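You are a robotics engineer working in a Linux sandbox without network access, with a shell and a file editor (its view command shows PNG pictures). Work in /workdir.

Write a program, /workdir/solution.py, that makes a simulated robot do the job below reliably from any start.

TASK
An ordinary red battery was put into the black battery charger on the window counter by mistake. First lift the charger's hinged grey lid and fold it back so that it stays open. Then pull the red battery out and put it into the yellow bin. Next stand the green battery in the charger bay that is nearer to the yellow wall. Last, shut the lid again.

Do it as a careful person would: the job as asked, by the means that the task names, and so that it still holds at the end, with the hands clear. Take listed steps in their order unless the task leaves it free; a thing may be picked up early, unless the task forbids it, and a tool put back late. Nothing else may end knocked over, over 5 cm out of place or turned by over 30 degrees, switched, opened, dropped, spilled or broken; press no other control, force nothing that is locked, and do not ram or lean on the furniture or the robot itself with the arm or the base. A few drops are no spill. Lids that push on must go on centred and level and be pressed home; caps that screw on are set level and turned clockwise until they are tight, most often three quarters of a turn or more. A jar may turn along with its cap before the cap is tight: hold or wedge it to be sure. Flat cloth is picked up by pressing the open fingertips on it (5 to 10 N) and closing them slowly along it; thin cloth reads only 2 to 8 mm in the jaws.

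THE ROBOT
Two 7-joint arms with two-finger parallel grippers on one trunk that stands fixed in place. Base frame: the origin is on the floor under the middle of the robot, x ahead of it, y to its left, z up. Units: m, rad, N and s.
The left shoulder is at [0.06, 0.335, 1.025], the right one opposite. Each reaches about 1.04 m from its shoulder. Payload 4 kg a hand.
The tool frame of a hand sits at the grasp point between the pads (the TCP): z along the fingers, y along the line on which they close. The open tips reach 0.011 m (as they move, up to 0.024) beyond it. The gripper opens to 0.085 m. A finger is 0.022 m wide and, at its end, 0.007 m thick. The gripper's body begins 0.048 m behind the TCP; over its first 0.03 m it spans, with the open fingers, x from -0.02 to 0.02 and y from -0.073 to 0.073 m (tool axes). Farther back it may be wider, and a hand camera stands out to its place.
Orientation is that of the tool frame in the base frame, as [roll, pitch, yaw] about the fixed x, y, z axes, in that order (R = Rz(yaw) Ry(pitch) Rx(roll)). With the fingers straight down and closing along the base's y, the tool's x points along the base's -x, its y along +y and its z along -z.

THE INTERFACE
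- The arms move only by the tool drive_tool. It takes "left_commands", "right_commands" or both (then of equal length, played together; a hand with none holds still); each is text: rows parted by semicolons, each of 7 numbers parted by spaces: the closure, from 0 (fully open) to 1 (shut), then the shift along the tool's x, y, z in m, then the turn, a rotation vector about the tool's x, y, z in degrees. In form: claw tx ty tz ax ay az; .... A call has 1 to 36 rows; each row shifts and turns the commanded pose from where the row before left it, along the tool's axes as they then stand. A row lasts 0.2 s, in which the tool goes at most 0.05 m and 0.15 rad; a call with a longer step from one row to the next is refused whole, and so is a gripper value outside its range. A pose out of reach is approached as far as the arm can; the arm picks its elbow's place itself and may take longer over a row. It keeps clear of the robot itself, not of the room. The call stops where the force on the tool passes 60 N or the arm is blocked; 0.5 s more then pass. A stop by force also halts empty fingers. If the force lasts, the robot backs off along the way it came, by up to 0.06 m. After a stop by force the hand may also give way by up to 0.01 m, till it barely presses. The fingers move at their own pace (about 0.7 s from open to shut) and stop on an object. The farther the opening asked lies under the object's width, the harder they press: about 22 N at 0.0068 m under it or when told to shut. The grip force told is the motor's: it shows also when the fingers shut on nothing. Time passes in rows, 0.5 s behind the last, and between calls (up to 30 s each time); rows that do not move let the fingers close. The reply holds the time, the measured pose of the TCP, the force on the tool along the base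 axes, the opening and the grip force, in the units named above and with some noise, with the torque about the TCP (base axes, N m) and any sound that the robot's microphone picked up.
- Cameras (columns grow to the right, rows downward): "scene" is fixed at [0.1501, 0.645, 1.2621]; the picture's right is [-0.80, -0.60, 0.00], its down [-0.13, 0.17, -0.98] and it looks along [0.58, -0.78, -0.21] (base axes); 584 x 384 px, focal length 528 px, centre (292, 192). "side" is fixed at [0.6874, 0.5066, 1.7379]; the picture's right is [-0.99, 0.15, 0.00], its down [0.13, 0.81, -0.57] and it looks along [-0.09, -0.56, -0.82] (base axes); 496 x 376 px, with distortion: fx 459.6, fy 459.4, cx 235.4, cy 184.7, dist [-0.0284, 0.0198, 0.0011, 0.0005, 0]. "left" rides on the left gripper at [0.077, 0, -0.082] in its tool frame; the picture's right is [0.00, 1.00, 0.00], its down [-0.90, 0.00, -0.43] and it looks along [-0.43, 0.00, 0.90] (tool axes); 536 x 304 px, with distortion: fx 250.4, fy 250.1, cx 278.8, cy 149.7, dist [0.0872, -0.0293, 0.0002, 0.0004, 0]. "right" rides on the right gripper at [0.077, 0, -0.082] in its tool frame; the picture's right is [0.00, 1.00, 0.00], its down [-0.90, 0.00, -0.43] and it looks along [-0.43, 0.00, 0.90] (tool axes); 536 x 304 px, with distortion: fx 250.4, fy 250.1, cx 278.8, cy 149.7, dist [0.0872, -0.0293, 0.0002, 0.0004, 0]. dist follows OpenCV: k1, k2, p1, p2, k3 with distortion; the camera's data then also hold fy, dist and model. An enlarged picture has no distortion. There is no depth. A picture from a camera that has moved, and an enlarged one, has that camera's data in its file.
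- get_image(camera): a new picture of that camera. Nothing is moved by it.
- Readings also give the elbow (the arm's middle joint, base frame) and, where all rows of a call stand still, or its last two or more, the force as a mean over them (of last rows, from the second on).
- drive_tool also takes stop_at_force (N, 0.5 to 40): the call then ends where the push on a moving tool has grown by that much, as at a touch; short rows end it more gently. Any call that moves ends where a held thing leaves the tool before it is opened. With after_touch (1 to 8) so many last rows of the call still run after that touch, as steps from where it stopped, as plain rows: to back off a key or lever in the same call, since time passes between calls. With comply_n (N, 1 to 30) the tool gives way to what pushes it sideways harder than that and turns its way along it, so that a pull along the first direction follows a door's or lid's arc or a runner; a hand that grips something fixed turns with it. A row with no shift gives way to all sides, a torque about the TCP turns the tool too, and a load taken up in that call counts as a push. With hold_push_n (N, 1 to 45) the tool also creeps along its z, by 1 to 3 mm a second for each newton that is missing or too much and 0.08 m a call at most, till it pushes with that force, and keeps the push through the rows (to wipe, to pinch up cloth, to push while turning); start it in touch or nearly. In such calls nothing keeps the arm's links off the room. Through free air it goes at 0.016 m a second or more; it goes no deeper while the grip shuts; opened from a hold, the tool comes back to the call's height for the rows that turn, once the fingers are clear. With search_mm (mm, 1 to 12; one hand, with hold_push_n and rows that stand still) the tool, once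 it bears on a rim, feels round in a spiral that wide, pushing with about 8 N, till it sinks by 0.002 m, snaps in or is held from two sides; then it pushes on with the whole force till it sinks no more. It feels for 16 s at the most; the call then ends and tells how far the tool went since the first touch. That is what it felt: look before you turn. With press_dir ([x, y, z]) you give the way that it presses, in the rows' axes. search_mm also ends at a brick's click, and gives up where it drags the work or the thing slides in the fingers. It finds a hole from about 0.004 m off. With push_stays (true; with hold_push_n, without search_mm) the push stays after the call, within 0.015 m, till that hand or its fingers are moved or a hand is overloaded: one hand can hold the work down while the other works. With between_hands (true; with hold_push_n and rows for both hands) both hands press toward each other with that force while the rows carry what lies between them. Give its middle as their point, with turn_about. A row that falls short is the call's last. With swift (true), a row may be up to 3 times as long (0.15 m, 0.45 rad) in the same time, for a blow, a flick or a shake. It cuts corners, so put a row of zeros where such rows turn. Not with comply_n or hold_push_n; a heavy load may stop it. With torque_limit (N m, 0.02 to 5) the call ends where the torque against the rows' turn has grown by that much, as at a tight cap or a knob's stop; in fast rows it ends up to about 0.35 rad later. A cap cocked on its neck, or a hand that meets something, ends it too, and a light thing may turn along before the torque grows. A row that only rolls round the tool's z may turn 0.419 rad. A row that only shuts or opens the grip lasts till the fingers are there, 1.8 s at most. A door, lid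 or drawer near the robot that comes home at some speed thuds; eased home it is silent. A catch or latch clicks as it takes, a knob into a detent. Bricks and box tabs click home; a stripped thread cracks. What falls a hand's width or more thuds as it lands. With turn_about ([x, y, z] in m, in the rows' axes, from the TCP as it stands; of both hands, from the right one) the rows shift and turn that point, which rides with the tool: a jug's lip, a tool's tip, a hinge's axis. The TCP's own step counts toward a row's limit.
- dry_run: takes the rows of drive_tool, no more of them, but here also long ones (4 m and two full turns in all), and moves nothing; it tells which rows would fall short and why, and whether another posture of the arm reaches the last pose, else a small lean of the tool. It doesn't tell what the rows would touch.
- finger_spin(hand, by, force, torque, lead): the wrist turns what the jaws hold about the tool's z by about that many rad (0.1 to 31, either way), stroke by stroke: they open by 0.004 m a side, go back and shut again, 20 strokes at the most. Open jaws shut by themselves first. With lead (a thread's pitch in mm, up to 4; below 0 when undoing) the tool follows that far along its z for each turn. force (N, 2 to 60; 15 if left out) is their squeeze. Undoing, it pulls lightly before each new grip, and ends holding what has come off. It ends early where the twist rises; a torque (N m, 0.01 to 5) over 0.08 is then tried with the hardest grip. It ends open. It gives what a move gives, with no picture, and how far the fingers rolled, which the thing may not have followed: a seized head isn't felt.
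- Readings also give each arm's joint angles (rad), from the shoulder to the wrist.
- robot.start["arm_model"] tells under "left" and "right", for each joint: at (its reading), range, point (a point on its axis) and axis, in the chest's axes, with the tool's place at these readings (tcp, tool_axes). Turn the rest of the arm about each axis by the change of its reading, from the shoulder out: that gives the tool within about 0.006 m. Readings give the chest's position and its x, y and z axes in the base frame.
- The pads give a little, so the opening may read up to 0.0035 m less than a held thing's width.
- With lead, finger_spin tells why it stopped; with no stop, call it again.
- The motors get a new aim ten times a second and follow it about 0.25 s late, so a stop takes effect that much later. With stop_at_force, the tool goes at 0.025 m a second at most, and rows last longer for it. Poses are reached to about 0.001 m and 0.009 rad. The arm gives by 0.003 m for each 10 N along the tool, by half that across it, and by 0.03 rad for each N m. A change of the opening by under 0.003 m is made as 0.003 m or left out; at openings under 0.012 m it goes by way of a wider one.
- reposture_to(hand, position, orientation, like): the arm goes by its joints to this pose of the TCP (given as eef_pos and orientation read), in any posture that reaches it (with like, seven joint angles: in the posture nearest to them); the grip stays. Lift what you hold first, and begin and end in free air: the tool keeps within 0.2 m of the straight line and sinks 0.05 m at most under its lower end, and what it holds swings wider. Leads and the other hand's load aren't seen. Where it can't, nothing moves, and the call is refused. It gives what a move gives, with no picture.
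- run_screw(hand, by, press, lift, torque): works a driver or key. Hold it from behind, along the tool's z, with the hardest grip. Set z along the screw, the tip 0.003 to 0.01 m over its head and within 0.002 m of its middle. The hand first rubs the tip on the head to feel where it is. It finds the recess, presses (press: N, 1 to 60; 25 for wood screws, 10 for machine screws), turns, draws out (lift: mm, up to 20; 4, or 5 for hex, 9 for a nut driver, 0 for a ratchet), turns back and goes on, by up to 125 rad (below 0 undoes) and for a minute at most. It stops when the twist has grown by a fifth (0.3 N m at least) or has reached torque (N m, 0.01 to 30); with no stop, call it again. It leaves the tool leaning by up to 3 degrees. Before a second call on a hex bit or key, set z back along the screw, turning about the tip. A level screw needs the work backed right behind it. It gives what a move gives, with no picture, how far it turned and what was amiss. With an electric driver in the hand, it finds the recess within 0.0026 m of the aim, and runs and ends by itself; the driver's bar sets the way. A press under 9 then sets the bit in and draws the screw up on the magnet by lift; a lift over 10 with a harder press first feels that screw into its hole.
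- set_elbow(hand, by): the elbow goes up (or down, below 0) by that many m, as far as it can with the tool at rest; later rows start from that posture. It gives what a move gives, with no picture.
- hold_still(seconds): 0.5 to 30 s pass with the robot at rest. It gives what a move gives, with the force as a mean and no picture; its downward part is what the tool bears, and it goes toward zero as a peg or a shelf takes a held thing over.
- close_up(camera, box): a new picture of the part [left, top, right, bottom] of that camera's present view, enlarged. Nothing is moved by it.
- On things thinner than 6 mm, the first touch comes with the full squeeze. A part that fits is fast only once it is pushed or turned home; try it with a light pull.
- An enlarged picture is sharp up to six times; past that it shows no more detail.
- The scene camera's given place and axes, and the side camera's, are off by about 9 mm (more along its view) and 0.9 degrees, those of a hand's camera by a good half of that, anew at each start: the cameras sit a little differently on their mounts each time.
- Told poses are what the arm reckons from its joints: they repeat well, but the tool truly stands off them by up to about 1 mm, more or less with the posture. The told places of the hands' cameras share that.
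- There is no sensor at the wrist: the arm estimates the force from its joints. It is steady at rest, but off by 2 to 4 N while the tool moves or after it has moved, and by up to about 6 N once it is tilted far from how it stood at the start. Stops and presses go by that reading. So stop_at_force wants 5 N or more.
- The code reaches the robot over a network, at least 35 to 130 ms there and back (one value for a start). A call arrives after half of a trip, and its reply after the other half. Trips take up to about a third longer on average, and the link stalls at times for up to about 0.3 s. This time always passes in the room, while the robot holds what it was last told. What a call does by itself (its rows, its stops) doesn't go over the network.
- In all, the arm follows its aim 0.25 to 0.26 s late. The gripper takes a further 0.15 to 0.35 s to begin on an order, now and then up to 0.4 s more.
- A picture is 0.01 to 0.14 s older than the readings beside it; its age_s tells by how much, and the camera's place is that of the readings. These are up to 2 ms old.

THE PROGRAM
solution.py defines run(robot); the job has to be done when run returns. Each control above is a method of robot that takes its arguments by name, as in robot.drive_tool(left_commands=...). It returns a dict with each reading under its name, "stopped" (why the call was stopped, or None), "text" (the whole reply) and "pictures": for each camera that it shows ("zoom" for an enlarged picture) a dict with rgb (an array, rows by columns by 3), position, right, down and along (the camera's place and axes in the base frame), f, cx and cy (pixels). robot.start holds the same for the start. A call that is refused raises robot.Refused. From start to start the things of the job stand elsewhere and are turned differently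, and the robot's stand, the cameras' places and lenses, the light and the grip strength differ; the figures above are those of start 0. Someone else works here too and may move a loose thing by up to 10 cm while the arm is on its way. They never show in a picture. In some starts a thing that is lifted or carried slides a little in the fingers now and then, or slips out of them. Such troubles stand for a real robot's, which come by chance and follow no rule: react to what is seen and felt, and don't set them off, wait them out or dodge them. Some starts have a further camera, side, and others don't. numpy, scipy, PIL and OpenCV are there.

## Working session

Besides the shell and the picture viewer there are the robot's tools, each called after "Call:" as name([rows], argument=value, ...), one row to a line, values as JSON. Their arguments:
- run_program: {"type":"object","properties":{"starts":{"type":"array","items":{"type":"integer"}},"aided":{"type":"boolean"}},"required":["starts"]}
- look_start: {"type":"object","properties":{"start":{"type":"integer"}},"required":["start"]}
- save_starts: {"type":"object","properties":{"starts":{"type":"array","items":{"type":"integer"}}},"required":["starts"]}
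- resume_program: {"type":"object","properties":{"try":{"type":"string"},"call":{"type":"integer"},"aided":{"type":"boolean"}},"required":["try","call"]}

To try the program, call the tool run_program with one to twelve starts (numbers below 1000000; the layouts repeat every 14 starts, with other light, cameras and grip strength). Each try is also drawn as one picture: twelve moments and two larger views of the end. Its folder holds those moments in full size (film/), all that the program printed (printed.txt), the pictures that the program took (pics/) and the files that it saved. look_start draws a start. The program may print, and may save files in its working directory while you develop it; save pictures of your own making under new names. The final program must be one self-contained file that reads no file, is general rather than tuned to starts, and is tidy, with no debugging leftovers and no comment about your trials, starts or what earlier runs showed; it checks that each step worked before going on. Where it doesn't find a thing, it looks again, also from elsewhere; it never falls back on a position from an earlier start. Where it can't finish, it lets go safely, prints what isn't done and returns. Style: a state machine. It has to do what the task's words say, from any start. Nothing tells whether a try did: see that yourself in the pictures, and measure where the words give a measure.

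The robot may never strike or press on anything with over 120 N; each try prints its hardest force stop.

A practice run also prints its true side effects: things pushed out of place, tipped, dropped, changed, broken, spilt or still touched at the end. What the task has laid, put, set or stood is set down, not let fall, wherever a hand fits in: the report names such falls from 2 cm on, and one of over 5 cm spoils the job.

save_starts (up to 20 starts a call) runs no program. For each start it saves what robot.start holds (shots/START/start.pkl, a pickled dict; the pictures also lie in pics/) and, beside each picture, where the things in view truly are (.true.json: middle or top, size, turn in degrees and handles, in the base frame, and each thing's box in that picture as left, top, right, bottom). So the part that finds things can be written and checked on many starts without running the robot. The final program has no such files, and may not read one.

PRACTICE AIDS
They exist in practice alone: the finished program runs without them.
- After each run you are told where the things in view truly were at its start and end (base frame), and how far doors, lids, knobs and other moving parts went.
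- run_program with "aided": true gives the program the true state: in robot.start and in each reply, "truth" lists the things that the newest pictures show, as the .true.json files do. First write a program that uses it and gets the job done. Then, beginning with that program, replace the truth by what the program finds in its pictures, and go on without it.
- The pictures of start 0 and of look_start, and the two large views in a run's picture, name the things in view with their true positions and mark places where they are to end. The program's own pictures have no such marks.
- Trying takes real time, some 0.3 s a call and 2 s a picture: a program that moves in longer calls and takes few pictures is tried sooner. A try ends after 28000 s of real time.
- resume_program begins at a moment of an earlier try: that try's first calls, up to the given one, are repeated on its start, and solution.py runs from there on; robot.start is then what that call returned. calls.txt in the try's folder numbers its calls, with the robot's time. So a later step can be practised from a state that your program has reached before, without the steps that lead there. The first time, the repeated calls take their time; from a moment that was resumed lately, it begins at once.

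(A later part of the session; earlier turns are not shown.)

```bash
cd /workdir && cat src/a_head.py src/b_view.py src/c_models.py
```

```text
"""Swap the red battery in the charger for the green one.

The left hand does the work and finds everything with its own camera; the right hand
only lends its camera for a look from the side.  Job, at the end, is the state machine.
"""
import functools
import itertools
from collections import Counter, namedtuple
from enum import Enum

import cv2
import numpy as np
from scipy.spatial import cKDTree
from scipy.spatial.transform import Rotation

X, Y, Z = np.eye(3)


class Trouble(Exception):
    """A step did not go as it should."""


def check(condition, complaint):
    if not condition:
        raise Trouble(complaint)


# ---------------------------------------------------------------- geometry

def unit(v):
    return v / np.linalg.norm(v)


def turn(axis, degrees):
    return Rotation.from_rotvec(np.radians(degrees) * np.asarray(axis, float)).as_matrix()


def angle_between(a, b):
    return float(np.degrees(np.arccos(np.clip(unit(a) @ unit(b), -1, 1))))


def heading_of(v):
    return float(np.degrees(np.arctan2(v[1], v[0])))


def distance(a, b):
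    return float(np.linalg.norm(a - b))


def wrap(degrees):
    return (degrees + 180) % 360 - 180


def aim(tilt, heading=0.0):
    """Tool axes with the fingers tilted from straight down toward a heading, camera on top."""
    return turn(Z, heading) @ turn(Y, -tilt) @ np.diag([1.0, -1.0, -1.0])


def square_to(axis):
    """Two unit vectors that make a right-handed frame with the axis."""
    first = unit(np.cross(X if abs(axis[0]) < 0.8 else Y, axis))
    return first, np.cross(axis, first)


class Pose(namedtuple("Pose", "place axes")):
    def world(self, points):
        return points @ self.axes.T + self.place

    def local(self, points):
        return (points - self.place) @ self.axes

    def shifted(self, by):
        return Pose(self.place + by, self.axes)


def grid(*ranges):
    return np.stack(np.meshgrid(*ranges, indexing="ij"), -1).reshape(-1, len(ranges))


ROUND = np.array([unit(np.array(v, float)) for v in itertools.product((0, 0.5, 1), repeat=3) if max(v) == 1])


def box(xs, ys, zs, radius=0.0):
    """The corners of a box, rounded with the given radius."""
    corners = np.array(list(itertools.product(sorted(xs), sorted(ys), sorted(zs))), float)
    if not radius:
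        return corners
    signs = np.array(list(itertools.product((-1, 1), repeat=3)))
    return (corners[:, None] + radius * signs[:, None] * (ROUND - 1)).reshape(-1, 3)


def rings(centre, axis, levels, count=32):
    """Circles round an axis; levels holds (place along the axis, radius) pairs."""
    u, v = square_to(axis)
    phase = np.arange(count)[:, None] * 2 * np.pi / count
    circle = np.cos(phase) * u + np.sin(phase) * v
    return np.vstack([centre + along * axis + radius * circle for along, radius in levels])


# ---------------------------------------------------------------- pictures and outline fitting

class View:
    """An undistorted picture with its pinhole camera; free marks the pixels that show the room."""

    def __init__(self, picture, mount=np.zeros(6)):
        self.f, self.centre = picture["f"], np.array([picture["cx"], picture["cy"]])
        rgb = np.ascontiguousarray(picture["rgb"], dtype=np.uint8)
        self.free = np.ones(rgb.shape[:2], np.uint8)
        if picture.get("dist") is not None:
            cx, cy = self.centre
            lens = np.array([[self.f, 0, cx], [0, picture.get("fy", self.f), cy], [0, 0, 1]])
            plain = np.array([[self.f, 0, cx], [0, self.f, cy], [0, 0, 1]])
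            maps = cv2.initUndistortRectifyMap(lens, np.array(picture["dist"], float), None, plain,
                                               rgb.shape[1::-1], cv2.CV_32FC1)
            rgb = cv2.remap(rgb, *maps, cv2.INTER_LINEAR, borderMode=cv2.BORDER_REPLICATE)
            self.free = cv2.remap(self.free, *maps, cv2.INTER_NEAREST)
        self.rgb = cv2.GaussianBlur(rgb.astype(np.float32), (0, 0), 0.7)
        told = Rotation.from_matrix(np.array([picture[k] for k in ("right", "down", "along")]).T).as_matrix()
        self.told = np.array(picture["position"], float), told
        self.origin = self.told[0] + told @ mount[:3]
        self.axes = told @ Rotation.from_rotvec(mount[3:]).as_matrix()

    def depth(self, points):
        return (points - self.origin) @ self.axes[:, 2]

    def project(self, points):
        local = (points - self.origin) @ self.axes
        return self.centre + self.f * local[..., :2] / np.maximum(local[..., 2:], 0.005)

    def rays(self, pixels):
        plane = (np.asarray(pixels, float) - self.centre) / self.f
        return np.concatenate([plane, np.ones_like(plane[..., :1])], -1) @ self.axes.T

    def on_level(self, pixels, height):
        rays = self.rays(pixels)
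        return self.origin + rays * (height - self.origin[2]) / np.minimum(rays[..., 2:], -1e-3)

    def cover(self, parts, grow=0):
        """The pixels that convex parts cover."""
        mask = np.zeros_like(self.free)
        for part in parts:
            pixels = np.clip(self.project(part), -2e4, 2e4)
            cv2.fillConvexPoly(mask, cv2.convexHull(np.round(pixels * 8).astype(np.int32)), 1, shift=3)
        return spread(mask, grow)

    def hide(self, parts, grow=2):
        self.free = self.free & (1 - self.cover(parts, grow))


def spread(mask, pixels):
    """Grow a mask, or shrink it for a negative number of pixels."""
    if not int(pixels):
        return mask
    kernel = cv2.getStructuringElement(cv2.MORPH_ELLIPSE, (2 * abs(int(pixels)) + 1,) * 2)
    return (cv2.dilate if pixels > 0 else cv2.erode)(mask, kernel)


def sample(image, pixels, how=cv2.INTER_LINEAR):
    """Values of an image at rows by columns of pixels; zero outside it."""
    pixels = np.ascontiguousarray(pixels, dtype=np.float32)
    return np.concatenate([cv2.remap(image, pixels[row:row + 30000], None, how)
                           for row in range(0, len(pixels), 30000)])


# A convex piece of a model.  step tells how the picture changes on leaving its outline:
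# 1 brighter, -1 darker, 0 anyhow.  hidden_by lists the other pieces that blot the outline out.
# With facing, the outline shows only from that side.
Piece = namedtuple("Piece", "points step hidden_by facing", defaults=(0, (), None))
Fit = namedtuple("Fit", "values support count")


def outline(view, pieces, spacing=5.0):
    """Marks along the visible outlines: the two corners of each, its share between them, normal, step."""
    pixels = [view.project(piece.points) for piece in pieces]
    first = np.cumsum([0] + [len(p) for p in pixels])
    marks = []
    for piece, corners, offset in zip(pieces, pixels, first):
        if piece.facing is not None and piece.facing @ (view.origin - pieces[0].points.mean(0)) < 0:
            continue
        hull = cv2.convexHull(corners.astype(np.float32), returnPoints=False).ravel()
        after = np.roll(hull, -1)
        sides = corners[after] - corners[hull]
        lengths = np.maximum(np.linalg.norm(sides, axis=1), 1e-6)
        ends = np.cumsum(lengths)
        places = np.arange(spacing / 2, min(ends[-1], 2e4), spacing)
        if not len(places):
            continue
        side = np.searchsorted(ends, places)
        share = 1 - (ends[side] - places) / lengths[side]
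        spots = corners[hull[side]] + share[:, None] * sides[side]
        normals = sides[side][:, ::-1] * [1, -1] / lengths[side, None]
        normals *= np.sign(((spots - corners.mean(0)) * normals).sum(1))[:, None]
        free = view.free & (1 - view.cover([pieces[k].points for k in piece.hidden_by]))
        probes = spots[:, None] + normals[:, None] * np.array([2.0, 4.0])[:, None]
        seen = sample(free, probes, cv2.INTER_NEAREST).all(1)
        seen &= sample(view.free, (spots - 3 * normals)[:, None], cv2.INTER_NEAREST)[:, 0] > 0
        marks.append(np.column_stack([hull[side] + offset, after[side] + offset, share, normals,
                                      np.full(len(side), piece.step)])[seen])
    return np.vstack(marks) if marks else np.zeros((0, 6))


def mark_pixels(view, pieces, marks):
    pixels = view.project(np.vstack([piece.points for piece in pieces]))
    share = marks[:, 2:3]
    return pixels[marks[:, 0].astype(int)] * (1 - share) + pixels[marks[:, 1].astype(int)] * share


def find_edges(view, spots, normals, steps, reach):
    """How far along each normal the nearest clear edge lies, and its strength."""
    offsets = np.arange(-np.ceil(reach) - 2, np.ceil(reach) + 3)
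    line = spots[:, None] + normals[:, None] * offsets[:, None]
    along = normals[:, None, ::-1] * [1, -1]
    profile = sum(sample(view.rgb, line + k * along) for k in (-1.5, 0, 1.5)) / 3
    change = (profile[:, 2:] - profile[:, :-2]) / (2 * np.sqrt(profile.mean((1, 2), keepdims=True) + 8))
    strength = np.where(steps[:, None] == 0, np.sqrt((change ** 2).mean(2)),
                        np.maximum(change.mean(2) * steps[:, None], 0))
    free = sample(view.free, line, cv2.INTER_NEAREST) > 0
    peak = strength[:, 1:-1]
    usable = (peak >= strength[:, :-2]) & (peak >= strength[:, 2:]) & free[:, :-4] & free[:, 4:]
    score = usable * peak * np.exp(-(offsets[2:-2] / reach) ** 2)
    rows, best = np.arange(len(spots)), score.argmax(1)
    before, top, behind = (strength[rows, best + k] for k in range(3))
    fine = np.clip(0.5 * (before - behind) / np.minimum(before - 2 * top + behind, -1e-6), -0.5, 0.5)
    return offsets[best + 2] + fine, top * usable[rows, best]


def fit_outline(views, model, guess, doubt, reaches, start=None):
    """Move a model's values till its outlines lie on the pictures' edges.

    model(values) gives the pieces; doubt is how far each value may be from the guess;
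    reaches are the search distances in metres, round by round.  The support is the share
    of the outline that ends up on an edge.
    """
    guess, doubt = np.array(guess, float), np.array(doubt, float)
    values = guess if start is None else np.array(start, float)
    support, count = 0.0, 0
    for reach in reaches:
        pieces, found = model(values), []
        for view in views:
            marks = outline(view, pieces)
            if len(marks):
                scale = view.f / max(view.depth(pieces[0].points).mean(), 0.03)
                spots, normals = mark_pixels(view, pieces, marks), marks[:, 3:5]
                shift, strength = find_edges(view, spots, normals, marks[:, 5], max(reach * scale, 2.0))
                found.append((view, marks, spots + shift[:, None] * normals, strength,
                              max(reach * scale / 4, 0.5), max(0.0005 * scale, 1.5)))
        if not found:
            return Fit(values, 0.0, 0)
        strength = np.concatenate([item[3] for item in found])
        slack, near = (np.concatenate([np.full(len(item[3]), item[k]) for item in found]) for k in (4, 5))
        weight = np.clip((strength - 0.1) / 0.6, 0, 1)

        def misses(trial):
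            moved = model(trial)
            return np.concatenate([((mark_pixels(view, moved, marks) - edge) * marks[:, 3:5]).sum(1)
                                   for view, marks, edge, *_ in found])

        miss = misses(values)
        slope = np.array([(misses(values + 0.01 * step) - miss) / 0.01 for step in np.diag(doubt)]).T
        move = np.zeros(len(values))
        for _ in range(8):
            trust = 0.1 * weight / (slack ** 2 + (miss + slope @ move) ** 2)
            move = -np.linalg.solve(slope.T * trust @ slope + np.eye(len(values)),
                                    slope.T * trust @ miss + (values - guess) / doubt)
        values = values + move * doubt
        support = float(np.mean((np.abs(misses(values)) < near) & (strength > 0.25)))
        count = len(strength)
    return Fit(values, support, count)




# ---------------------------------------------------------------- the hand's own shape (tool frame)

FULL_OPENING = 0.085
PAD_SIDE, PAD_LENGTH = 0.011, 0.0375


def tip_reach(opening):
    """How far the fingertips stand out beyond the TCP; they swing on links."""
    return np.sqrt(0.057 ** 2 - (opening / 2 - 0.0055) ** 2) - 0.0327


def finger_parts(opening):
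    tip, inner = tip_reach(opening), opening / 2
    parts = []
    for side in (-1, 1):
        def block(half, ys, zs):
            return box((-half, half), side * np.array(ys), zs)
        parts += [
            block(PAD_SIDE, (inner, inner + 0.007), (tip - PAD_LENGTH, tip)),
            np.vstack([block(0.0075, (inner + 0.006, inner + 0.013), (tip - 0.01, tip - 0.007)),
                       block(0.0075, (inner + 0.006, inner + 0.017), (tip - 0.045, tip - 0.014))]),
            np.vstack([block(0.0135, (inner + 0.001, inner + 0.014), (tip - 0.053, tip - 0.039)),
                       block(0.0135, (inner + 0.025, inner + 0.044), (tip - 0.068, tip - 0.054))]),
            np.vstack([block(0.0195, (inner + 0.001, inner + 0.014), (tip - 0.053, tip - 0.041)),
                       block(0.0195, (0.006, 0.02), (-0.085, -0.073))]),
            np.vstack([block(0.0135, (inner + 0.028, inner + 0.044), (tip - 0.068, tip - 0.054)),
                       block(0.0135, (0.03, 0.066), (-0.09, -0.075))])]
    return parts


BODY_PARTS = [box((-0.02, 0.02), (-0.04, 0.04), (-0.08, -0.048)),
              box((-0.055, -0.03), (-0.022, 0.022), (-0.117, -0.08)),
              box((0.03, 0.094), (-0.015, 0.015), (-0.115, -0.08)),
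              box((0.0, 0.08), (-0.05, 0.05), (-0.158, -0.137))]
WRIST_RINGS = rings(np.zeros(3), Z, [(z, 0.038 if z > -0.13 else 0.047) for z in np.arange(-0.08, -0.36, -0.008)])


@functools.lru_cache(maxsize=None)
def hand_points(opening):
    """Points all over the hand and the wrist."""
    shares = np.linspace(0, 1, 15)[:, None, None, None]
    points = np.vstack([(part[:, None] * shares + part * (1 - shares)).reshape(-1, 3)
                        for part in finger_parts(opening) + BODY_PARTS])
    pads = np.vstack([part for part in finger_parts(opening)[::5]])
    return np.vstack([pads, points[np.unique(np.round(points / 0.007), axis=0, return_index=True)[1]], WRIST_RINGS])


def finger_back(opening, side):
    """The dark plate that carries a pad."""
    tip, inner = tip_reach(opening), opening / 2
    return np.vstack([box((-0.0073, 0.0073), side * (inner + np.array([0.007, out])), (tip - 0.05, tip - short))
                      for out, short in ((0.009, 0.005), (0.0135, 0.014))])


def pad_faces(opening):
    """The light side faces of the two pads."""
    tip = tip_reach(opening)
    return [box((0.0116, 0.0116), side * (opening / 2 + np.array([0.00106, 0.00605])), (tip - 0.0371, tip - 0.0034))
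            for side in (-1, 1)]


# ---------------------------------------------------------------- the things of the job

COUNTER_HEIGHT = 0.88     # as built; the survey corrects it if the charger clearly stands higher or lower

# The charger's frame lies on the counter under its middle, x toward its back; the lid's lies on the hinge.
BASE = box((-0.0581, 0.0592), (-0.069, 0.069), (0.004, 0.0348), 0.0045)
BACK = box((0.0444, 0.0605), (-0.0698, 0.0698), (0.033, 0.089), 0.0043)
PLATE = box((-0.0955, 0.0003), (-0.0696, 0.0696), (-0.0072, 0.0006), 0.0038)
TAB = box((-0.1135, -0.092), (-0.0252, 0.0252), (-0.007, 0.0004), 0.0036)
HINGE = np.array([0.055, 0.0, 0.097])
BAY, BAY_DEPTH = np.array([-0.01, 0.03, 0.035]), 0.022
LID_OPEN = 100.0

BIN_HALF, BIN_HEIGHT, BIN_FLOOR = np.array([0.069, 0.099]), 0.09, 0.004

RADIUS, LENGTH = 0.013, 0.05
SLEEVE = (-0.0212, 0.0104)  # the coloured stretch, from the battery's middle toward its top


class Charger(namedtuple("Charger", "place yaw lid")):
    @property
    def pose(self):
        return Pose(self.place, turn(Z, self.yaw))

    @property
    def is_open(self):
        return self.lid > LID_OPEN - 12

    @property
    def is_shut(self):
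        return self.lid < 4

    def lid_pose(self, angle):
        return Pose(self.pose.world(HINGE), self.pose.axes @ turn(Y, angle))

    def bay(self, side):
        """The middle of a bay's floor; side is 1 for the left bay and -1 for the right."""
        return self.pose.world(BAY * [1, side, 1])

    def pieces(self):
        lid = self.lid_pose(self.lid)
        return [Piece(self.pose.world(BASE), 1, (1, 2, 3)), Piece(self.pose.world(BACK), 1, (0, 2, 3)),
                Piece(lid.world(PLATE), 0, (3,) if self.lid < 20 else (0, 1, 3)), Piece(lid.world(TAB), 0, (2,))]

    def points(self):
        return np.vstack([piece.points for piece in self.pieces()])

    def seat(self, side):
        """A battery as it stands in a bay."""
        return Battery(self.bay(side) + LENGTH / 2 * Z, Z)

    def bay_of(self, battery):
        """The side of the bay that a battery stands in, else None."""
        return next((side for side in (-1, 1) if battery and battery.axis[2] > 0.9
                     and distance(battery.centre, self.seat(side).centre) < 0.008), None)

    def solids(self, bay_height):
        """Its parts, with a block of the given height for each bay."""
        block = box((-0.019, 0.019), (-0.019, 0.019), (0, bay_height))
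        return [piece.points for piece in self.pieces()] + [self.pose.world(BAY * [1, side, 1] + block) for side in (-1, 1)]


class Bin(namedtuple("Bin", "place yaw")):
    @property
    def pose(self):
        return Pose(self.place, turn(Z, self.yaw))

    def points(self):
        return self.pose.world(box(*(BIN_HALF[:, None] * [-1, 1]), (0, BIN_HEIGHT)))

    def walls(self):
        (x, y), heights = BIN_HALF, (0, BIN_HEIGHT)
        return [self.pose.world(side * box(xs, ys, heights) * [1, 1, side]) for side in (-1, 1)
                for xs, ys in (((x - 0.002, x), (-y, y)), ((-x, x), (y - 0.002, y)))]

    def holds(self, point):
        local = self.pose.local(point)
        return bool((np.abs(local[:2]) < BIN_HALF).all() and local[2] < BIN_HEIGHT - RADIUS)


class Battery(namedtuple("Battery", "centre axis")):
    """The axis runs from the foot to the top."""

    @property
    def foot(self):
        return self.centre - self.axis * LENGTH / 2

    @property
    def top(self):
        """The height of its highest point."""
        return self.points()[:, 2].max()

    def section(self, *levels):
        return rings(self.centre, self.axis, levels)

    def points(self):
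        return self.section((-LENGTH / 2, RADIUS), (0, RADIUS), (LENGTH / 2, RADIUS))

    def pieces(self):
        """The outlines of the whole, of the sleeve and of the end, as seen from above and from below."""
        top, foot = [(0.0208, 0.0132), (0.0229, 0.0124)], [(-0.0248, 0.0126), (-0.023, 0.0132)]
        low, high = ([(along, 0.0132)] for along in SLEEVE)
        return ([Piece(self.section(*levels), facing=self.axis) for levels in (top + low, top + high, top[1:])]
                + [Piece(self.section(*levels), facing=-self.axis) for levels in (foot + top, foot + high, foot + low)])

    def into(self, pose):
        return Battery(pose.local(self.centre), self.axis @ pose.axes)

    def out_of(self, pose):
        return Battery(pose.world(self.centre), pose.axes @ self.axis)
```

```bash
cd /workdir && cat src/d_find.py src/e_map.py
```

```text
# ---------------------------------------------------------------- finding things

def ramp(values, low, high):
    return np.clip((values - low) / (high - low), 0, 1).astype(np.float32)


def shades(view):
    """Hue in degrees, saturation and brightness, against the white of the counter."""
    pixels = view.rgb[view.free > 0]
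    grey = pixels[np.ptp(pixels, axis=1) < 0.3 * pixels.max(1)]
    grey = grey if len(grey) > 0.1 * len(pixels) else pixels
    bright = grey[grey.mean(1) >= np.percentile(grey.mean(1), 70)]
    white = np.maximum(np.median(bright, axis=0), 1)
    white = np.maximum(white, 0.8 * white.max())
    return cv2.split(cv2.cvtColor((view.rgb / white).astype(np.float32), cv2.COLOR_RGB2HSV))


def likeness(view, colour):
    """How much each pixel has the colour, from 0 to 1."""
    hue, saturation, brightness = shades(view)
    if colour == "dark":
        return ramp(brightness, 0.7, 0.45) * ramp(saturation * brightness, 0.2, 0.12)
    middle, width, pale, full = {"yellow": (44, 19, 0.45, 0.6), "green": (100, 38, 0.15, 0.35),
                                 "red": (0, 17, 0.35, 0.55)}[colour]
    return (ramp(np.abs(wrap(hue - middle)), width + 4, width - 4) * ramp(saturation, pale, full)
            * ramp(saturation * brightness, 0.05, 0.1))


def score_places(views, images, places, inside, outside):
    """For each place of a thing, how well points that move with it fall on and off what the images mark."""
    score = np.zeros(len(places))
    for view, image in zip(views, images):
        signed = (2 * image - 1) * view.free
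        for points, sign in ((inside, 1), (outside, -1)):
            score += sign * sample(signed, view.project(places[:, None] + points)).mean(1)
    return score


def find_mount(view, tool, opening):
    """How a hand camera sits off its told place, from the pads in its picture; None if they aren't clear."""
    tip, inner = tip_reach(opening), opening / 2
    along = np.linspace(tip - 0.035, tip - 0.013, 5)
    light = np.vstack([grid([0.0116], inner + np.array([0.0021, 0.005]), along),
                       grid([0.0116], inner + np.linspace(0.0021, 0.005, 5), [tip - 0.036])])
    dark = np.vstack([grid([0.0116], inner + np.array([0.0, 0.0072]), along),
                      grid([0.0116], inner + np.linspace(0.0021, 0.005, 5), [tip - 0.0385])])
    light, dark = (tool.world(np.vstack([points, points * [1, -1, 1]])) for points in (light, dark))
    across = np.arange(-0.012, 0.0121, 0.0006)
    shifts = grid(across, across, np.arange(-0.02, 0.0201, 0.002))
    grey = np.sqrt(np.minimum(view.rgb.mean(2), 160) / 160)
    best = shifts[score_places([view], [grey], -shifts @ view.axes.T, light, dark).argmax()]
    told = Pose(*view.told)

    def model(values):
        true = Pose(told.world(values[:3]), told.axes @ Rotation.from_rotvec(values[3:6]).as_matrix())
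        return [Piece(told.world(true.local(tool.world(face)))) for face in pad_faces(opening + values[6])]

    fit = fit_outline([view], model, [0] * 6 + [0.0003], [0.005, 0.005, 0.007] + [0.006] * 3 + [0.0004],
                      (0.0015, 0.001, 0.0005, 0.0003, 0.0002), start=[*best, 0, 0, 0, 0.0003])
    return fit.values[:6] if fit.support > 0.7 and fit.count > 60 else None


def fit_charger(views, guess, reaches=(0.006, 0.003, 0.0015, 0.0007, 0.0005), height_doubt=0.001):
    def charger(values):
        return Charger(values[:3], *values[3:])

    fit = fit_outline(views, lambda values: charger(values).pieces(), [*guess.place, guess.yaw, guess.lid],
                      [0.01, 0.01, height_doubt, 5, 10], reaches)
    return charger(fit.values), fit.support * (fit.count > 40)


def peaks(places, score, count, apart):
    """The best places that lie apart from each other."""
    score, found = score.copy(), []
    while len(found) < count and np.isfinite(score.max()):
        found.append(places[score.argmax()])
        score[np.linalg.norm(places - found[-1], axis=1) < apart] = -np.inf
    return found


def slide_outline(views, pieces, shifts, gap):
    """For each shift of the pieces, how clearly the brightness steps across their outlines."""
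    score, count = np.zeros(len(shifts)), 20
    for view in views:
        marks = outline(view, pieces, 8.0)
        if len(marks):
            corners, share = np.vstack([piece.points for piece in pieces]), marks[:, 2:3]
            points = corners[marks[:, 0].astype(int)] * (1 - share) + corners[marks[:, 1].astype(int)] * share
            pixels = view.project(shifts[:, None] + points)
            across = marks[:, 3:5] * max(gap * view.f / view.depth(points).mean(), 2.0)
            light = np.log(view.rgb.mean(2) + 20) * view.free
            outer, inner = (sample(light, pixels + sign * across, cv2.INTER_NEAREST) for sign in (1, -1))
            step = np.clip(outer - inner, -1, 1) * (outer * inner > 0)
            score += np.where(marks[:, 5] == 0, np.abs(step), step * marks[:, 5]).sum(1)
            count += len(marks)
    return score / count


def track_charger(views, places, yaws, lids, span, height_doubt=0.001):
    """The charger near one of some places, turns and lid angles, or None."""
    shifts, guesses = grid(*(np.arange(-half, half + 1e-6, 0.004) for half in span), [0.0]), []
    for place, yaw, lid in itertools.product(places, yaws, lids):
        score = slide_outline(views, Charger(place, yaw, lid).pieces(), shifts, 0.003)
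        guesses.append((score.max(), Charger(place + shifts[score.argmax()], yaw, lid)))
    guesses.sort(key=lambda guess: -guess[0])
    fits = [fit_charger(views, guess, (0.01, 0.006, 0.004, 0.002, 0.001, 0.0006), height_doubt)
            for _, guess in guesses[:3]]
    found, support = max(fits, key=lambda fit: fit[1])
    return found if support > 0.6 else None


def find_charger(views, level, area, height_doubt=0.001):
    """The charger within an area (ranges of x and y), or None."""
    places = grid(*(np.arange(low, high, 0.01) for low, high in area), [level])
    base = grid((-0.05, -0.01, 0.04), (-0.055, 0, 0.055), [0.035])
    around = np.vstack([grid([-0.085], (-0.06, -0.02, 0.02, 0.06), [0.0]), grid((-0.05, -0.02), (-0.095, 0.095), [0.02])])
    score = score_places(views, [likeness(view, "dark") for view in views], places, base, around)
    for place in peaks(places, score, 4, 0.1):
        found = track_charger(views, [place], range(-30, 31, 10), np.linspace(0, LID_OPEN, 5), (0.06, 0.024), height_doubt)
        if found:
            return found
    return None


def find_bin(views, level, area):
    """The yellow bin within an area, or None."""
    images = [likeness(view, "yellow") for view in views]
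    places = grid(*(np.arange(low, high, 0.01) for low, high in area), [level])
    border = np.array([spot for spot in grid(np.linspace(-1, 1, 4), np.linspace(-1, 1, 5)) if np.abs(spot).max() == 1])
    inside, outside = (np.column_stack([border * (BIN_HALF + margin), np.full(len(border), BIN_HEIGHT)])
                       for margin in (-0.01, 0.014))
    guesses = []
    for yaw in range(-90, 90, 10):
        score = score_places(views, images, places, inside @ turn(Z, -yaw), outside @ turn(Z, -yaw))
        guesses.append((score.max(), *places[score.argmax(), :2], yaw))

    def box_at(values):
        return Bin(np.array([*values[:2], level]), values[2])

    fits = [fit_outline(views, lambda values: [Piece(box_at(values).points())], guess[1:], [0.02, 0.02, 10],
                        (0.015, 0.008, 0.004, 0.002, 0.001)) for guess in sorted(guesses)[-3:]]
    fit = max(fits, key=lambda fit: fit.support)
    found = box_at(fit.values)
    covered = [view.cover([found.points()]) * view.free for view in views]
    yellow = sum((image * mask).sum() for image, mask in zip(images, covered)) / max(sum(map(np.sum, covered)), 1)
    return found if fit.support > 0.4 and fit.count > 50 and yellow > 0.5 else None


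def find_side_wall(views, charger, tub):
    """Where along y the counter ends and the yellow wall begins to show; None if it doesn't show clearly on one side."""
    walls = [(likeness(view, "yellow") > 0.5) & (view.free > view.cover([tub.points()], 6)) for view in views]
    spots = np.vstack([view.on_level(np.argwhere(wall)[:, ::-1], charger.place[2]) for view, wall in zip(views, walls)])
    offsets = (spots - charger.place)[spots[:, 0] > charger.place[0] - 0.25, 1]
    votes = np.sign(offsets).sum()
    if abs(votes) < max(2000, len(offsets) / 2):
        return None
    return charger.place[1] + np.sign(votes) * np.percentile(np.abs(offsets[offsets * votes > 0]), 4)


def find_back_wall(views, charger):
    """How far ahead the wall behind the charger stands; a line of shadow runs along its foot."""
    xs, ys = charger.place[0] + np.arange(0.06, 0.3, 0.002), np.arange(-0.3, 0.45, 0.01)
    plane = grid(xs, ys, [charger.place[2]]).reshape(len(xs), len(ys), 3)
    light = np.hstack([sample(np.log(view.rgb.mean(2) + 20) * view.free, view.project(plane), cv2.INTER_NEAREST)
                       for view in views])
    line, sides = light[8:-8], np.minimum(light[:-16], light[16:])
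    return xs[8 + (np.clip(sides - line, -0.3, 0.3) * (sides * line > 0)).sum(1).argmax()]


def colour_spots(views, colour, level, area, count):
    """Places over the counter at which several pictures agree on the colour, the likeliest first."""
    places = grid(*(np.arange(low, high, 0.006) for low, high in area), level + np.arange(0.015, 0.125, 0.012))
    pixels = [view.project(places) for view in views]
    images = [cv2.GaussianBlur(likeness(view, colour) * view.free, (0, 0), 0.005 * view.f / 0.45) for view in views]
    votes = np.array([sample(image, there[:, None])[:, 0] for image, there in zip(images, pixels)])
    spots = []
    while len(spots) < count:
        score = votes.sum(0) * (1 - 1.5 * (places[:, 2] - level))
        best = score.argmax()
        if score[best] < 0.35:
            break
        spots.append(places[best])
        for view, vote, there in zip(views, votes, pixels):
            vote[np.linalg.norm(there - there[best], axis=1) < 0.03 * view.f / abs(view.depth(places[best]))] = 0
    return spots


def sleeve_images(views, colour):
    return [(likeness(view, colour) - 0.3) * view.free for view in views]


def sleeve_score(views, images, battery, shifts):
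    """For each shift, the share of the sleeve's visible area that has the colour, less a toll on that area."""
    normals = rings(np.zeros(3), battery.axis, [(0, 1)] * 4, 12)
    points = rings(battery.centre, battery.axis, [(along, RADIUS) for along in np.linspace(*SLEEVE, 9)[1::2]], 12)
    score = np.zeros(len(shifts))
    for view, image in zip(views, images):
        facing = normals @ unit(view.origin - battery.centre)
        seen = facing > 0.15
        if seen.any():
            score += sample(image, view.project(shifts[:, None] + points[seen])) @ facing[seen] / 15
    return score / len(views)


def fit_battery(views, guess, reaches=(0.003, 0.002, 0.001, 0.0005), doubt=(0.005, 0.005, 0.005, 5, 5),
                hinge=None, parts=slice(None)):
    """The battery near a guess, and its support.

    The doubts are those of its centre, of its lean about the hinge and of its lean across that.
    """
    hinge = square_to(guess.axis)[0] if hinge is None else hinge

    def battery(values):
        return Battery(values[:3], turn(hinge, values[3]) @ turn(np.cross(guess.axis, hinge), values[4]) @ guess.axis)

    fit = fit_outline(views, lambda values: battery(values).pieces()[parts], [*guess.centre, 0, 0], doubt, reaches)
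    return battery(fit.values), fit.support * (fit.count > 15)


def guess_batteries(views, colour, spot, level):
    """Poses that explain the colour round a spot, but for which end is which; the best first.

    A battery on the counter is likelier than one on top of something, and only the former can be placed from one view.
    """
    images = sleeve_images(views, colour)
    axes = [Z] + [turn(Z, heading) @ turn(Y, -slope) @ X for slope, headings in
                  ((0, range(0, 180, 15)), (25, range(0, 360, 30)), (55, range(0, 360, 45))) for heading in headings]
    guesses = []
    for axis, raised in itertools.product(axes, (False, True)[:len(views)]):
        battery = Battery(spot - np.mean(SLEEVE) * axis, axis)
        room_below = battery.points()[:, 2].min() - level
        lowest = battery.centre[2] - room_below
        if not raised:
            battery = Battery(battery.centre - room_below * Z, axis)
        for step, count in ((0.006, 3), (0.002, 2)):
            steps = step * np.arange(-count, count + 1)
            shifts = grid(steps, steps, steps if raised else [0.0])
            score = sleeve_score(views, images, battery, shifts) * (battery.centre[2] + shifts[:, 2] > lowest - 0.001)
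            battery = Battery(battery.centre + shifts[score.argmax()], axis)
        guesses.append((score.max() * (0.85 if raised or 0.1 < axis[2] < 0.9 else 1), battery))
    return [battery for _, battery in sorted(guesses, key=lambda guess: -guess[0])]


def at_rest(battery, level):
    """The battery set exactly upright or level, and onto the counter, where it is nearly so."""
    if abs(battery.axis[2]) > 0.985:
        axis, height = Z * np.sign(battery.axis[2]), level + LENGTH / 2
    elif abs(battery.axis[2]) < 0.13:
        axis, height = unit(battery.axis * [1, 1, 0]), level + RADIUS
    else:
        return battery
    return Battery(np.array([*battery.centre[:2], height]) if battery.centre[2] < height + 0.004 else battery.centre, axis)


def find_battery(views, colour, spot, level):
    """The battery near a spot, from close pictures; None if what is there isn't one."""
    around = spot + box(*[(-0.02, 0.02)] * 3)
    shown = [(likeness(view, colour) * view.cover([around]) * view.free).sum() * (view.depth(spot) / view.f) ** 2
             for view in views]
    views = [view for view, area in zip(views, shown) if area > max(0.3 * max(shown), 5e-5)]
    if not views:
        return None
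    doubt = (0.005, 0.005, 0.005, 5, 5) if len(views) > 1 else (0.005, 0.005, 0.0003, 1, 1)
    guesses = guess_batteries(views, colour, spot, level)[:4]
    guesses += [Battery(guess.centre + 2 * np.mean(SLEEVE) * guess.axis, -guess.axis) for guess in guesses]
    fits = [fit_battery(views, guess, (0.004, 0.003, 0.002, 0.001, 0.0006), doubt) for guess in guesses]
    fits = [(at_rest(battery, level), support) for battery, support in fits if support > (0.45 if len(views) > 1 else 0.6)]
    images = sleeve_images(views, colour)
    return max(fits, key=lambda fit: fit[1] + sleeve_score(views, images, fit[0], np.zeros((1, 3)))[0], default=[None])[0]


def find_seated(views, colour, charger, side):
    """The battery of this colour if it stands upright on the floor of that bay, else None."""
    seated = charger.seat(side)
    band = seated.section((0.003, RADIUS), (0.007, RADIUS))
    shares = [sample(likeness(view, colour), view.project(band[None])[:, (band - seated.centre)[:, :2]
                     @ unit((view.origin - seated.centre)[:2]) > RADIUS / 3]).mean() for view in views]
    battery, support = fit_battery(views, seated, doubt=(0.002, 0.002, 0.003, 0.5, 0.5), parts=slice(1, 3))
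    found = max(shares) > 0.15 and support > 0.5 and distance(battery.centre, seated.centre) < 0.005
    return Battery(np.array([*battery.centre[:2], seated.centre[2]]), Z) if found else None


def refind_battery(view, battery):
    """The battery if one close picture shows it where it was, give or take a little; else None."""
    parts = slice(1, 3) if battery.axis[2] > 0.95 else slice(None)
    found, support = fit_battery([view], battery, doubt=(0.003, 0.003, 0.0005, 0.5, 0.5), parts=parts)
    return found if support > 0.55 and distance(found.centre, battery.centre) < 0.005 else None


def shows_red_inside(view, tub):
    """Whether a patch that is clearly redder than the bin, a good part of a battery in size, shows through its mouth.

    The bin's shaded corners are redder too, so the darker a pixel is, the redder it has to be.
    """
    mouth = view.cover([tub.pose.world(box(*((BIN_HALF - 0.004)[:, None] * [-1, 1]), (BIN_HEIGHT, BIN_HEIGHT)))]) * view.free
    if not mouth.any():
        return False
    hue, saturation, brightness = shades(view)
    redder = wrap(np.median(hue[mouth > 0]) - hue)
    least = np.maximum(43 - 30 * brightness / np.median(brightness[mouth > 0]), 14)
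    patch = spread(np.uint8((least < redder) & (redder < 70) & (saturation > 0.5)) * mouth, -1)
    return patch.sum() * (view.depth(tub.place) / view.f) ** 2 > 4e-5


def align_on_finger(view, tool, opening):
    """Correct a view of the other hand by its nearer finger, and hide that; tell whether the finger showed."""
    side, tip = np.sign(tool.local(view.origin)[1]), tip_reach(opening)
    plate, free = tool.world(finger_back(opening, side)), view.free
    view.free = view.cover([tool.world(box((-0.02, 0.02), (0, side * 0.03), (tip - 0.024, tip + 0.015)))])
    shifts = grid(*[np.arange(-0.007, 0.0071, 0.0005)] * 2, [0.0])
    best = shifts[slide_outline([view], [Piece(plate, 1)], shifts @ view.axes.T, 0.0008).argmax()]
    fit = fit_outline([view], lambda shift: [Piece(plate + view.axes @ shift, 1)], [0, 0, 0], [0.004, 0.004, 0.001],
                      (0.001, 0.0007, 0.0005), start=best)
    view.origin, view.free = view.origin - view.axes @ fit.values, free
    view.hide([tool.world(part) for part in finger_parts(opening) if part[0, 1] * side > 0],
              0.0008 * view.f / view.depth(tool.place))
    return fit.support > 0.35


def find_held(front, side, tool, hold, colour):
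    """How a battery really lies in the fingers, or None: its lean from the side, its place from both views."""
    images = sleeve_images([side], colour)
    shifts = grid(np.arange(-0.016, 0.0161, 0.001), [0.0], np.arange(-0.016, 0.0161, 0.001)) @ tool.axes.T
    hinge, reaches, guesses = tool.axes[:, 1], (0.002, 0.001, 0.0007, 0.0004), []
    for lean in range(-42, 43, 3):
        battery = Battery(GRIP_POINT + turn(Y, lean) @ (hold.centre - GRIP_POINT), turn(Y, lean) @ hold.axis).out_of(tool)
        score = (sleeve_score([side], images, battery, shifts)
                 + 0.3 * slide_outline([front], battery.pieces()[2:3], shifts, 0.0008))
        guesses.append((score.max(), Battery(battery.centre + shifts[score.argmax()], battery.axis)))
    guesses.sort(key=lambda guess: -guess[0])
    fits = [fit_battery([front, side], guess, reaches, (0.003, 0.003, 0.003, 5, 0.1), hinge)
            for guess in [hold.out_of(tool)] + [guess for _, guess in guesses[:3]]]
    battery, _ = max(fits, key=lambda fit: fit[1])
    battery, _ = fit_battery([side], battery, reaches, (0.003, 0.003, 0.003, 10, 0.1), hinge)
    battery, support = fit_battery([front, side], battery, reaches, (0.003, 0.003, 0.003, 0.1, 0.1), hinge)
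    return battery.into(tool) if support > 0.45 else None


# ---------------------------------------------------------------- what stands in the way

def edge_points(view, others, level):
    """Points on the outlines of all things in a picture, by matching it against other pictures."""
    heights = level + np.arange(-0.03, 0.23, 0.005)
    grey = np.sqrt(view.rgb.mean(2))
    slopes = [np.int16(cv2.Sobel(grey, cv2.CV_32F, *order, scale=12.5)) for order in ((1, 0), (0, 1))]
    pixels = np.argwhere(cv2.Canny(*slopes, 5, 7.5, L2gradient=True) * spread(view.free, -4))[::2, ::-1]
    pixels = pixels[np.abs(view.on_level(pixels, level)[:, :2] - (0.85, 0.0)).max(1) < 0.8]
    if not len(pixels):
        return np.zeros((0, 3))
    patches = pixels[:, None] + grid(*[np.linspace(-3, 3, 5)] * 2)
    own = sample(grey, patches)
    own -= own.mean(1, keepdims=True)
    rays = view.rays(patches)
    match, seen = np.zeros((2, len(others), len(heights), len(pixels)))
    for scores, shown, other in zip(match, seen, others):
        other_grey = np.sqrt(other.rgb.mean(2))
        u, v, w = np.float32(np.moveaxis(rays / rays[..., 2:] @ other.axes, -1, 0)).copy()
        x, y, z = ((view.origin - other.origin) @ other.axes).tolist()
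        for k, drop in enumerate((heights - view.origin[2]).tolist()):
            scale = other.f / np.maximum(z + drop * w, 0.01)
            there = np.dstack([(x + drop * u) * scale + float(other.centre[0]),
                               (y + drop * v) * scale + float(other.centre[1])])
            theirs = sample(other_grey, there)
            theirs -= theirs.mean(1, keepdims=True)
            shown[k] = sample(other.free, there[:, ::4], cv2.INTER_NEAREST).all(1)
            scores[k] = shown[k] * 2 * (own * theirs).sum(1) / ((own ** 2).sum(1) + (theirs ** 2).sum(1) + 0.1)
    flat = np.abs(heights - level).argmin()
    shadow = np.sort(match[:, flat] + 1 - seen[:, flat], 0)[1:].mean(0)
    match = np.sort(match, 0)[1:].mean(0)
    best = match.argmax(0)
    rival = np.where(np.abs(heights[:, None] - heights[best]) > 0.03, match, 0).max(0)
    sure = (match.max(0) > np.maximum(rival + 0.1, shadow + 0.04).clip(0.7)) & (flat + 1 < best) & (best < len(heights) - 1)
    return view.on_level(pixels[sure], heights[best[sure], None])


def point_cloud(views, level):
    """The outline points that at least three pictures agree on, without stray specks."""
    clouds = [edge_points(view, sorted(views, key=lambda other: np.linalg.norm(other.origin - view.origin))[1:5], level)
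              for view in views]
    points = np.vstack(clouds)
    votes = sum(np.isfinite(cKDTree(cloud).query(points, distance_upper_bound=0.007)[0]) for cloud in clouds)
    points = points[votes >= 3]
    return points[cKDTree(points).query_ball_point(points, 0.015, return_length=True) >= 14]


class Room:
    """A height map of the counter, from rough outline points and from solids that are known exactly."""
    CELL, CORNER, SHAPE = 0.004, np.array([0.2, -0.9]), (260, 450)
    MARGINS = np.array([0, 1, 2, 3, 4, 6, 8])
    GRAZING = 25.0      # the least cost of a hand that may touch something

    def __init__(self, level, points, solids):
        self.level = level
        rough, self.solid = np.zeros((2, *self.SHAPE), np.float32)
        np.maximum.at(rough, self.cells(points), points[:, 2] + 0.002 + 0.05 * (points[:, 2] - level))
        rough = cv2.morphologyEx(rough, cv2.MORPH_CLOSE, cv2.getStructuringElement(cv2.MORPH_ELLIPSE, (7, 7)))
        for solid in sorted(solids, key=lambda solid: solid[:, 2].max()):
            cv2.fillConvexPoly(self.solid, cv2.convexHull(np.int32(self.cells(solid)[::-1]).T.copy()), solid[:, 2].max())
        self.heights = np.dstack([spread(np.maximum(rough, self.solid), margin) for margin in self.MARGINS])

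    def cells(self, points):
        cells = np.clip(np.floor((points[:, :2] - self.CORNER) / self.CELL), 0, np.array(self.SHAPE) - 1)
        return tuple(cells.astype(int).T)

    def gap(self, points):
        """How near points come to anything that stands on the counter, up to 0.036 m."""
        above = np.maximum((points[:, 2:] - self.heights[self.cells(points)]).min(0), 0)
        return min(np.hypot(above, self.MARGINS * self.CELL).min(), 0.036)

    def risk(self, points):
        """The cost of a hand at these points: nothing in the open, without limit in touch.

        Shadows and cords pass for things in the rough map, so a little overlap with that is a last resort.
        """
        cells, heights = self.cells(points), points[:, 2]
        overlap = np.clip(self.heights[(*cells, 0)] + 0.004 - heights, 0, 0.04).sum()
        if overlap > 2 or (heights < np.maximum(self.solid[cells] + 0.004, self.level + 0.002)).any():
            return np.inf
        low = heights < self.level + 0.055
        gaps = np.array([max(self.gap(part), 0.004) for part in (points[low], points[~low]) if len(part)])
        return float((0.03 / gaps - 0.03 / 0.036).sum() + (self.GRAZING + 30 * overlap) * (overlap > 0))

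    def is_open(self, points):
        """Whether there is enough room round these points for a fast move."""
        return points[:, 2].min() > self.level + 0.06 and self.gap(points) >= 0.03

    def free_places(self, places, count):
        """Those of the places that lie farthest from everything."""
        clearance = self.CELL * cv2.distanceTransform(np.uint8(self.heights[..., 0] == 0), cv2.DIST_L2, 5)
        score = np.minimum(clearance[self.cells(places)], 0.07) - 0.1 * np.linalg.norm(places - places.mean(0), axis=1)
        return peaks(places, np.where(clearance[self.cells(places)] > 0.04, score, -np.inf), count, 0.07)

    def in_sight(self, eye, target, clear_from):
        distances = np.arange(clear_from, distance(eye, target), 0.004)[:, None]
        return self.gap(target + distances * unit(eye - target)) > 0.01


# ---------------------------------------------------------------- ways to hold a battery (tool frame)

GRIP_POINT = np.array([0.0, 0.0, 0.019])
OPEN_ACROSS, OPEN_ENDWISE = 0.038, 0.062


def hold_across(tilt):
    """The battery by its middle; it stands upright when the fingers are tilted so."""
    return Battery(GRIP_POINT, Z @ aim(tilt))


def hold_high(tilt, free=BAY_DEPTH + 0.004):
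    """The same by its upper part, which leaves so much of it free under the fingertips."""
    axis = Z @ aim(tilt)
    lowest = np.array([-PAD_SIDE * np.sign(tilt), 0, tip_reach(2 * RADIUS)])
    return Battery(GRIP_POINT + axis * ((lowest - GRIP_POINT) @ axis + LENGTH / 2 - free), axis)


# Holds with their costs: those that reach into a bay, and the others.
HIGH_HOLDS = [(abs(tilt - 45) / 20, hold_high(tilt)) for tilt in range(35, 66, 5)]
OTHER_HOLDS = ([(cost, hold_high(tilt, free)) for cost, free in ((0.5, 0.026), (1.0, 0.033)) for tilt in range(-30, 31, 5)]
               + [(1.0, hold_across(tilt)) for tilt in range(-180, 180, 15)]
               + [(1.5, Battery(GRIP_POINT + aside * X, side * Y)) for side in (-1, 1) for aside in (-0.006, 0, 0.006)])


def opening_for(hold):
    return OPEN_ENDWISE if abs(hold.axis[1]) > 0.7 else OPEN_ACROSS


def poses_for(hold, battery, step=10):
    """Tool poses all round a battery at which the hand has it in the given hold."""
    aligned = np.column_stack([*square_to(battery.axis), battery.axis]) @ np.array([*square_to(hold.axis), hold.axis])
    turned = (turn(battery.axis, spin) @ aligned for spin in range(0, 360, step))
    return [Pose(battery.centre - axes @ hold.centre, axes) for axes in turned]


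def resting_poses(place):
    """A battery on the counter at this place: upright, or lying with its foot away from the robot."""
    return [Battery(place + LENGTH / 2 * Z, Z)] + [Battery(place + RADIUS * Z, turn(Z, heading) @ -X)
                                                   for heading in range(-90, 91, 45)]


def release_poses(rest):
    """Where to let go of a battery for a rest, with the costs: for a lying one, an end may still be up a little."""
    if rest.axis[2] > 0.5:
        return [(0, rest)]
    sloped = [Battery(rest.centre, turn(np.cross(Z, rest.axis), slope) @ rest.axis) for slope in range(-30, 31, 15)]
    return [(10 * abs(pose.axis[2]), Battery(pose.centre + (pose.top - rest.top) * Z, pose.axis)) for pose in sloped]


# ---------------------------------------------------------------- ways to work the lid with shut fingers

def lifting_path(charger, axes):
    """In under the tab, up along the lid's arc with the upper corner of the fingertips, and back."""
    corner, back = np.array([PAD_SIDE, 0, tip_reach(0)]), -0.05 * axes[:, 2]

    def under(angle, gap=0.0):
        return Pose(charger.lid_pose(angle).world(np.array([-0.102, 0, -0.007 - gap])) - axes @ corner, axes)

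    start = max(charger.lid - 3, 0)
    entry, arc = under(start, 0.012), [under(angle) for angle in np.linspace(start, LID_OPEN - 1, 20)]
    return [entry.shifted(back), entry, *arc, arc[-1].shifted(back)]


def shutting_path(charger, axes):
    """Over the tab, then down along the lid's arc with the underside of the fingers; the last step presses it home."""
    corner = np.array([-PAD_SIDE, 0, tip_reach(0)])

    def over(angle):
        lid = charger.lid_pose(angle)
        overhang = 0.025 * max(axes[:, 2], lid.axes[:, 0], key=lambda direction: direction[2])
        return Pose(lid.world(np.array([-0.1125, 0, 0])) + overhang - axes @ corner, axes)

    arc = [over(angle) for angle in np.linspace(max(charger.lid - 2, 6), 6, 20)]
    return [over(charger.lid).shifted(0.015 * Z), *arc, over(-3)]
```

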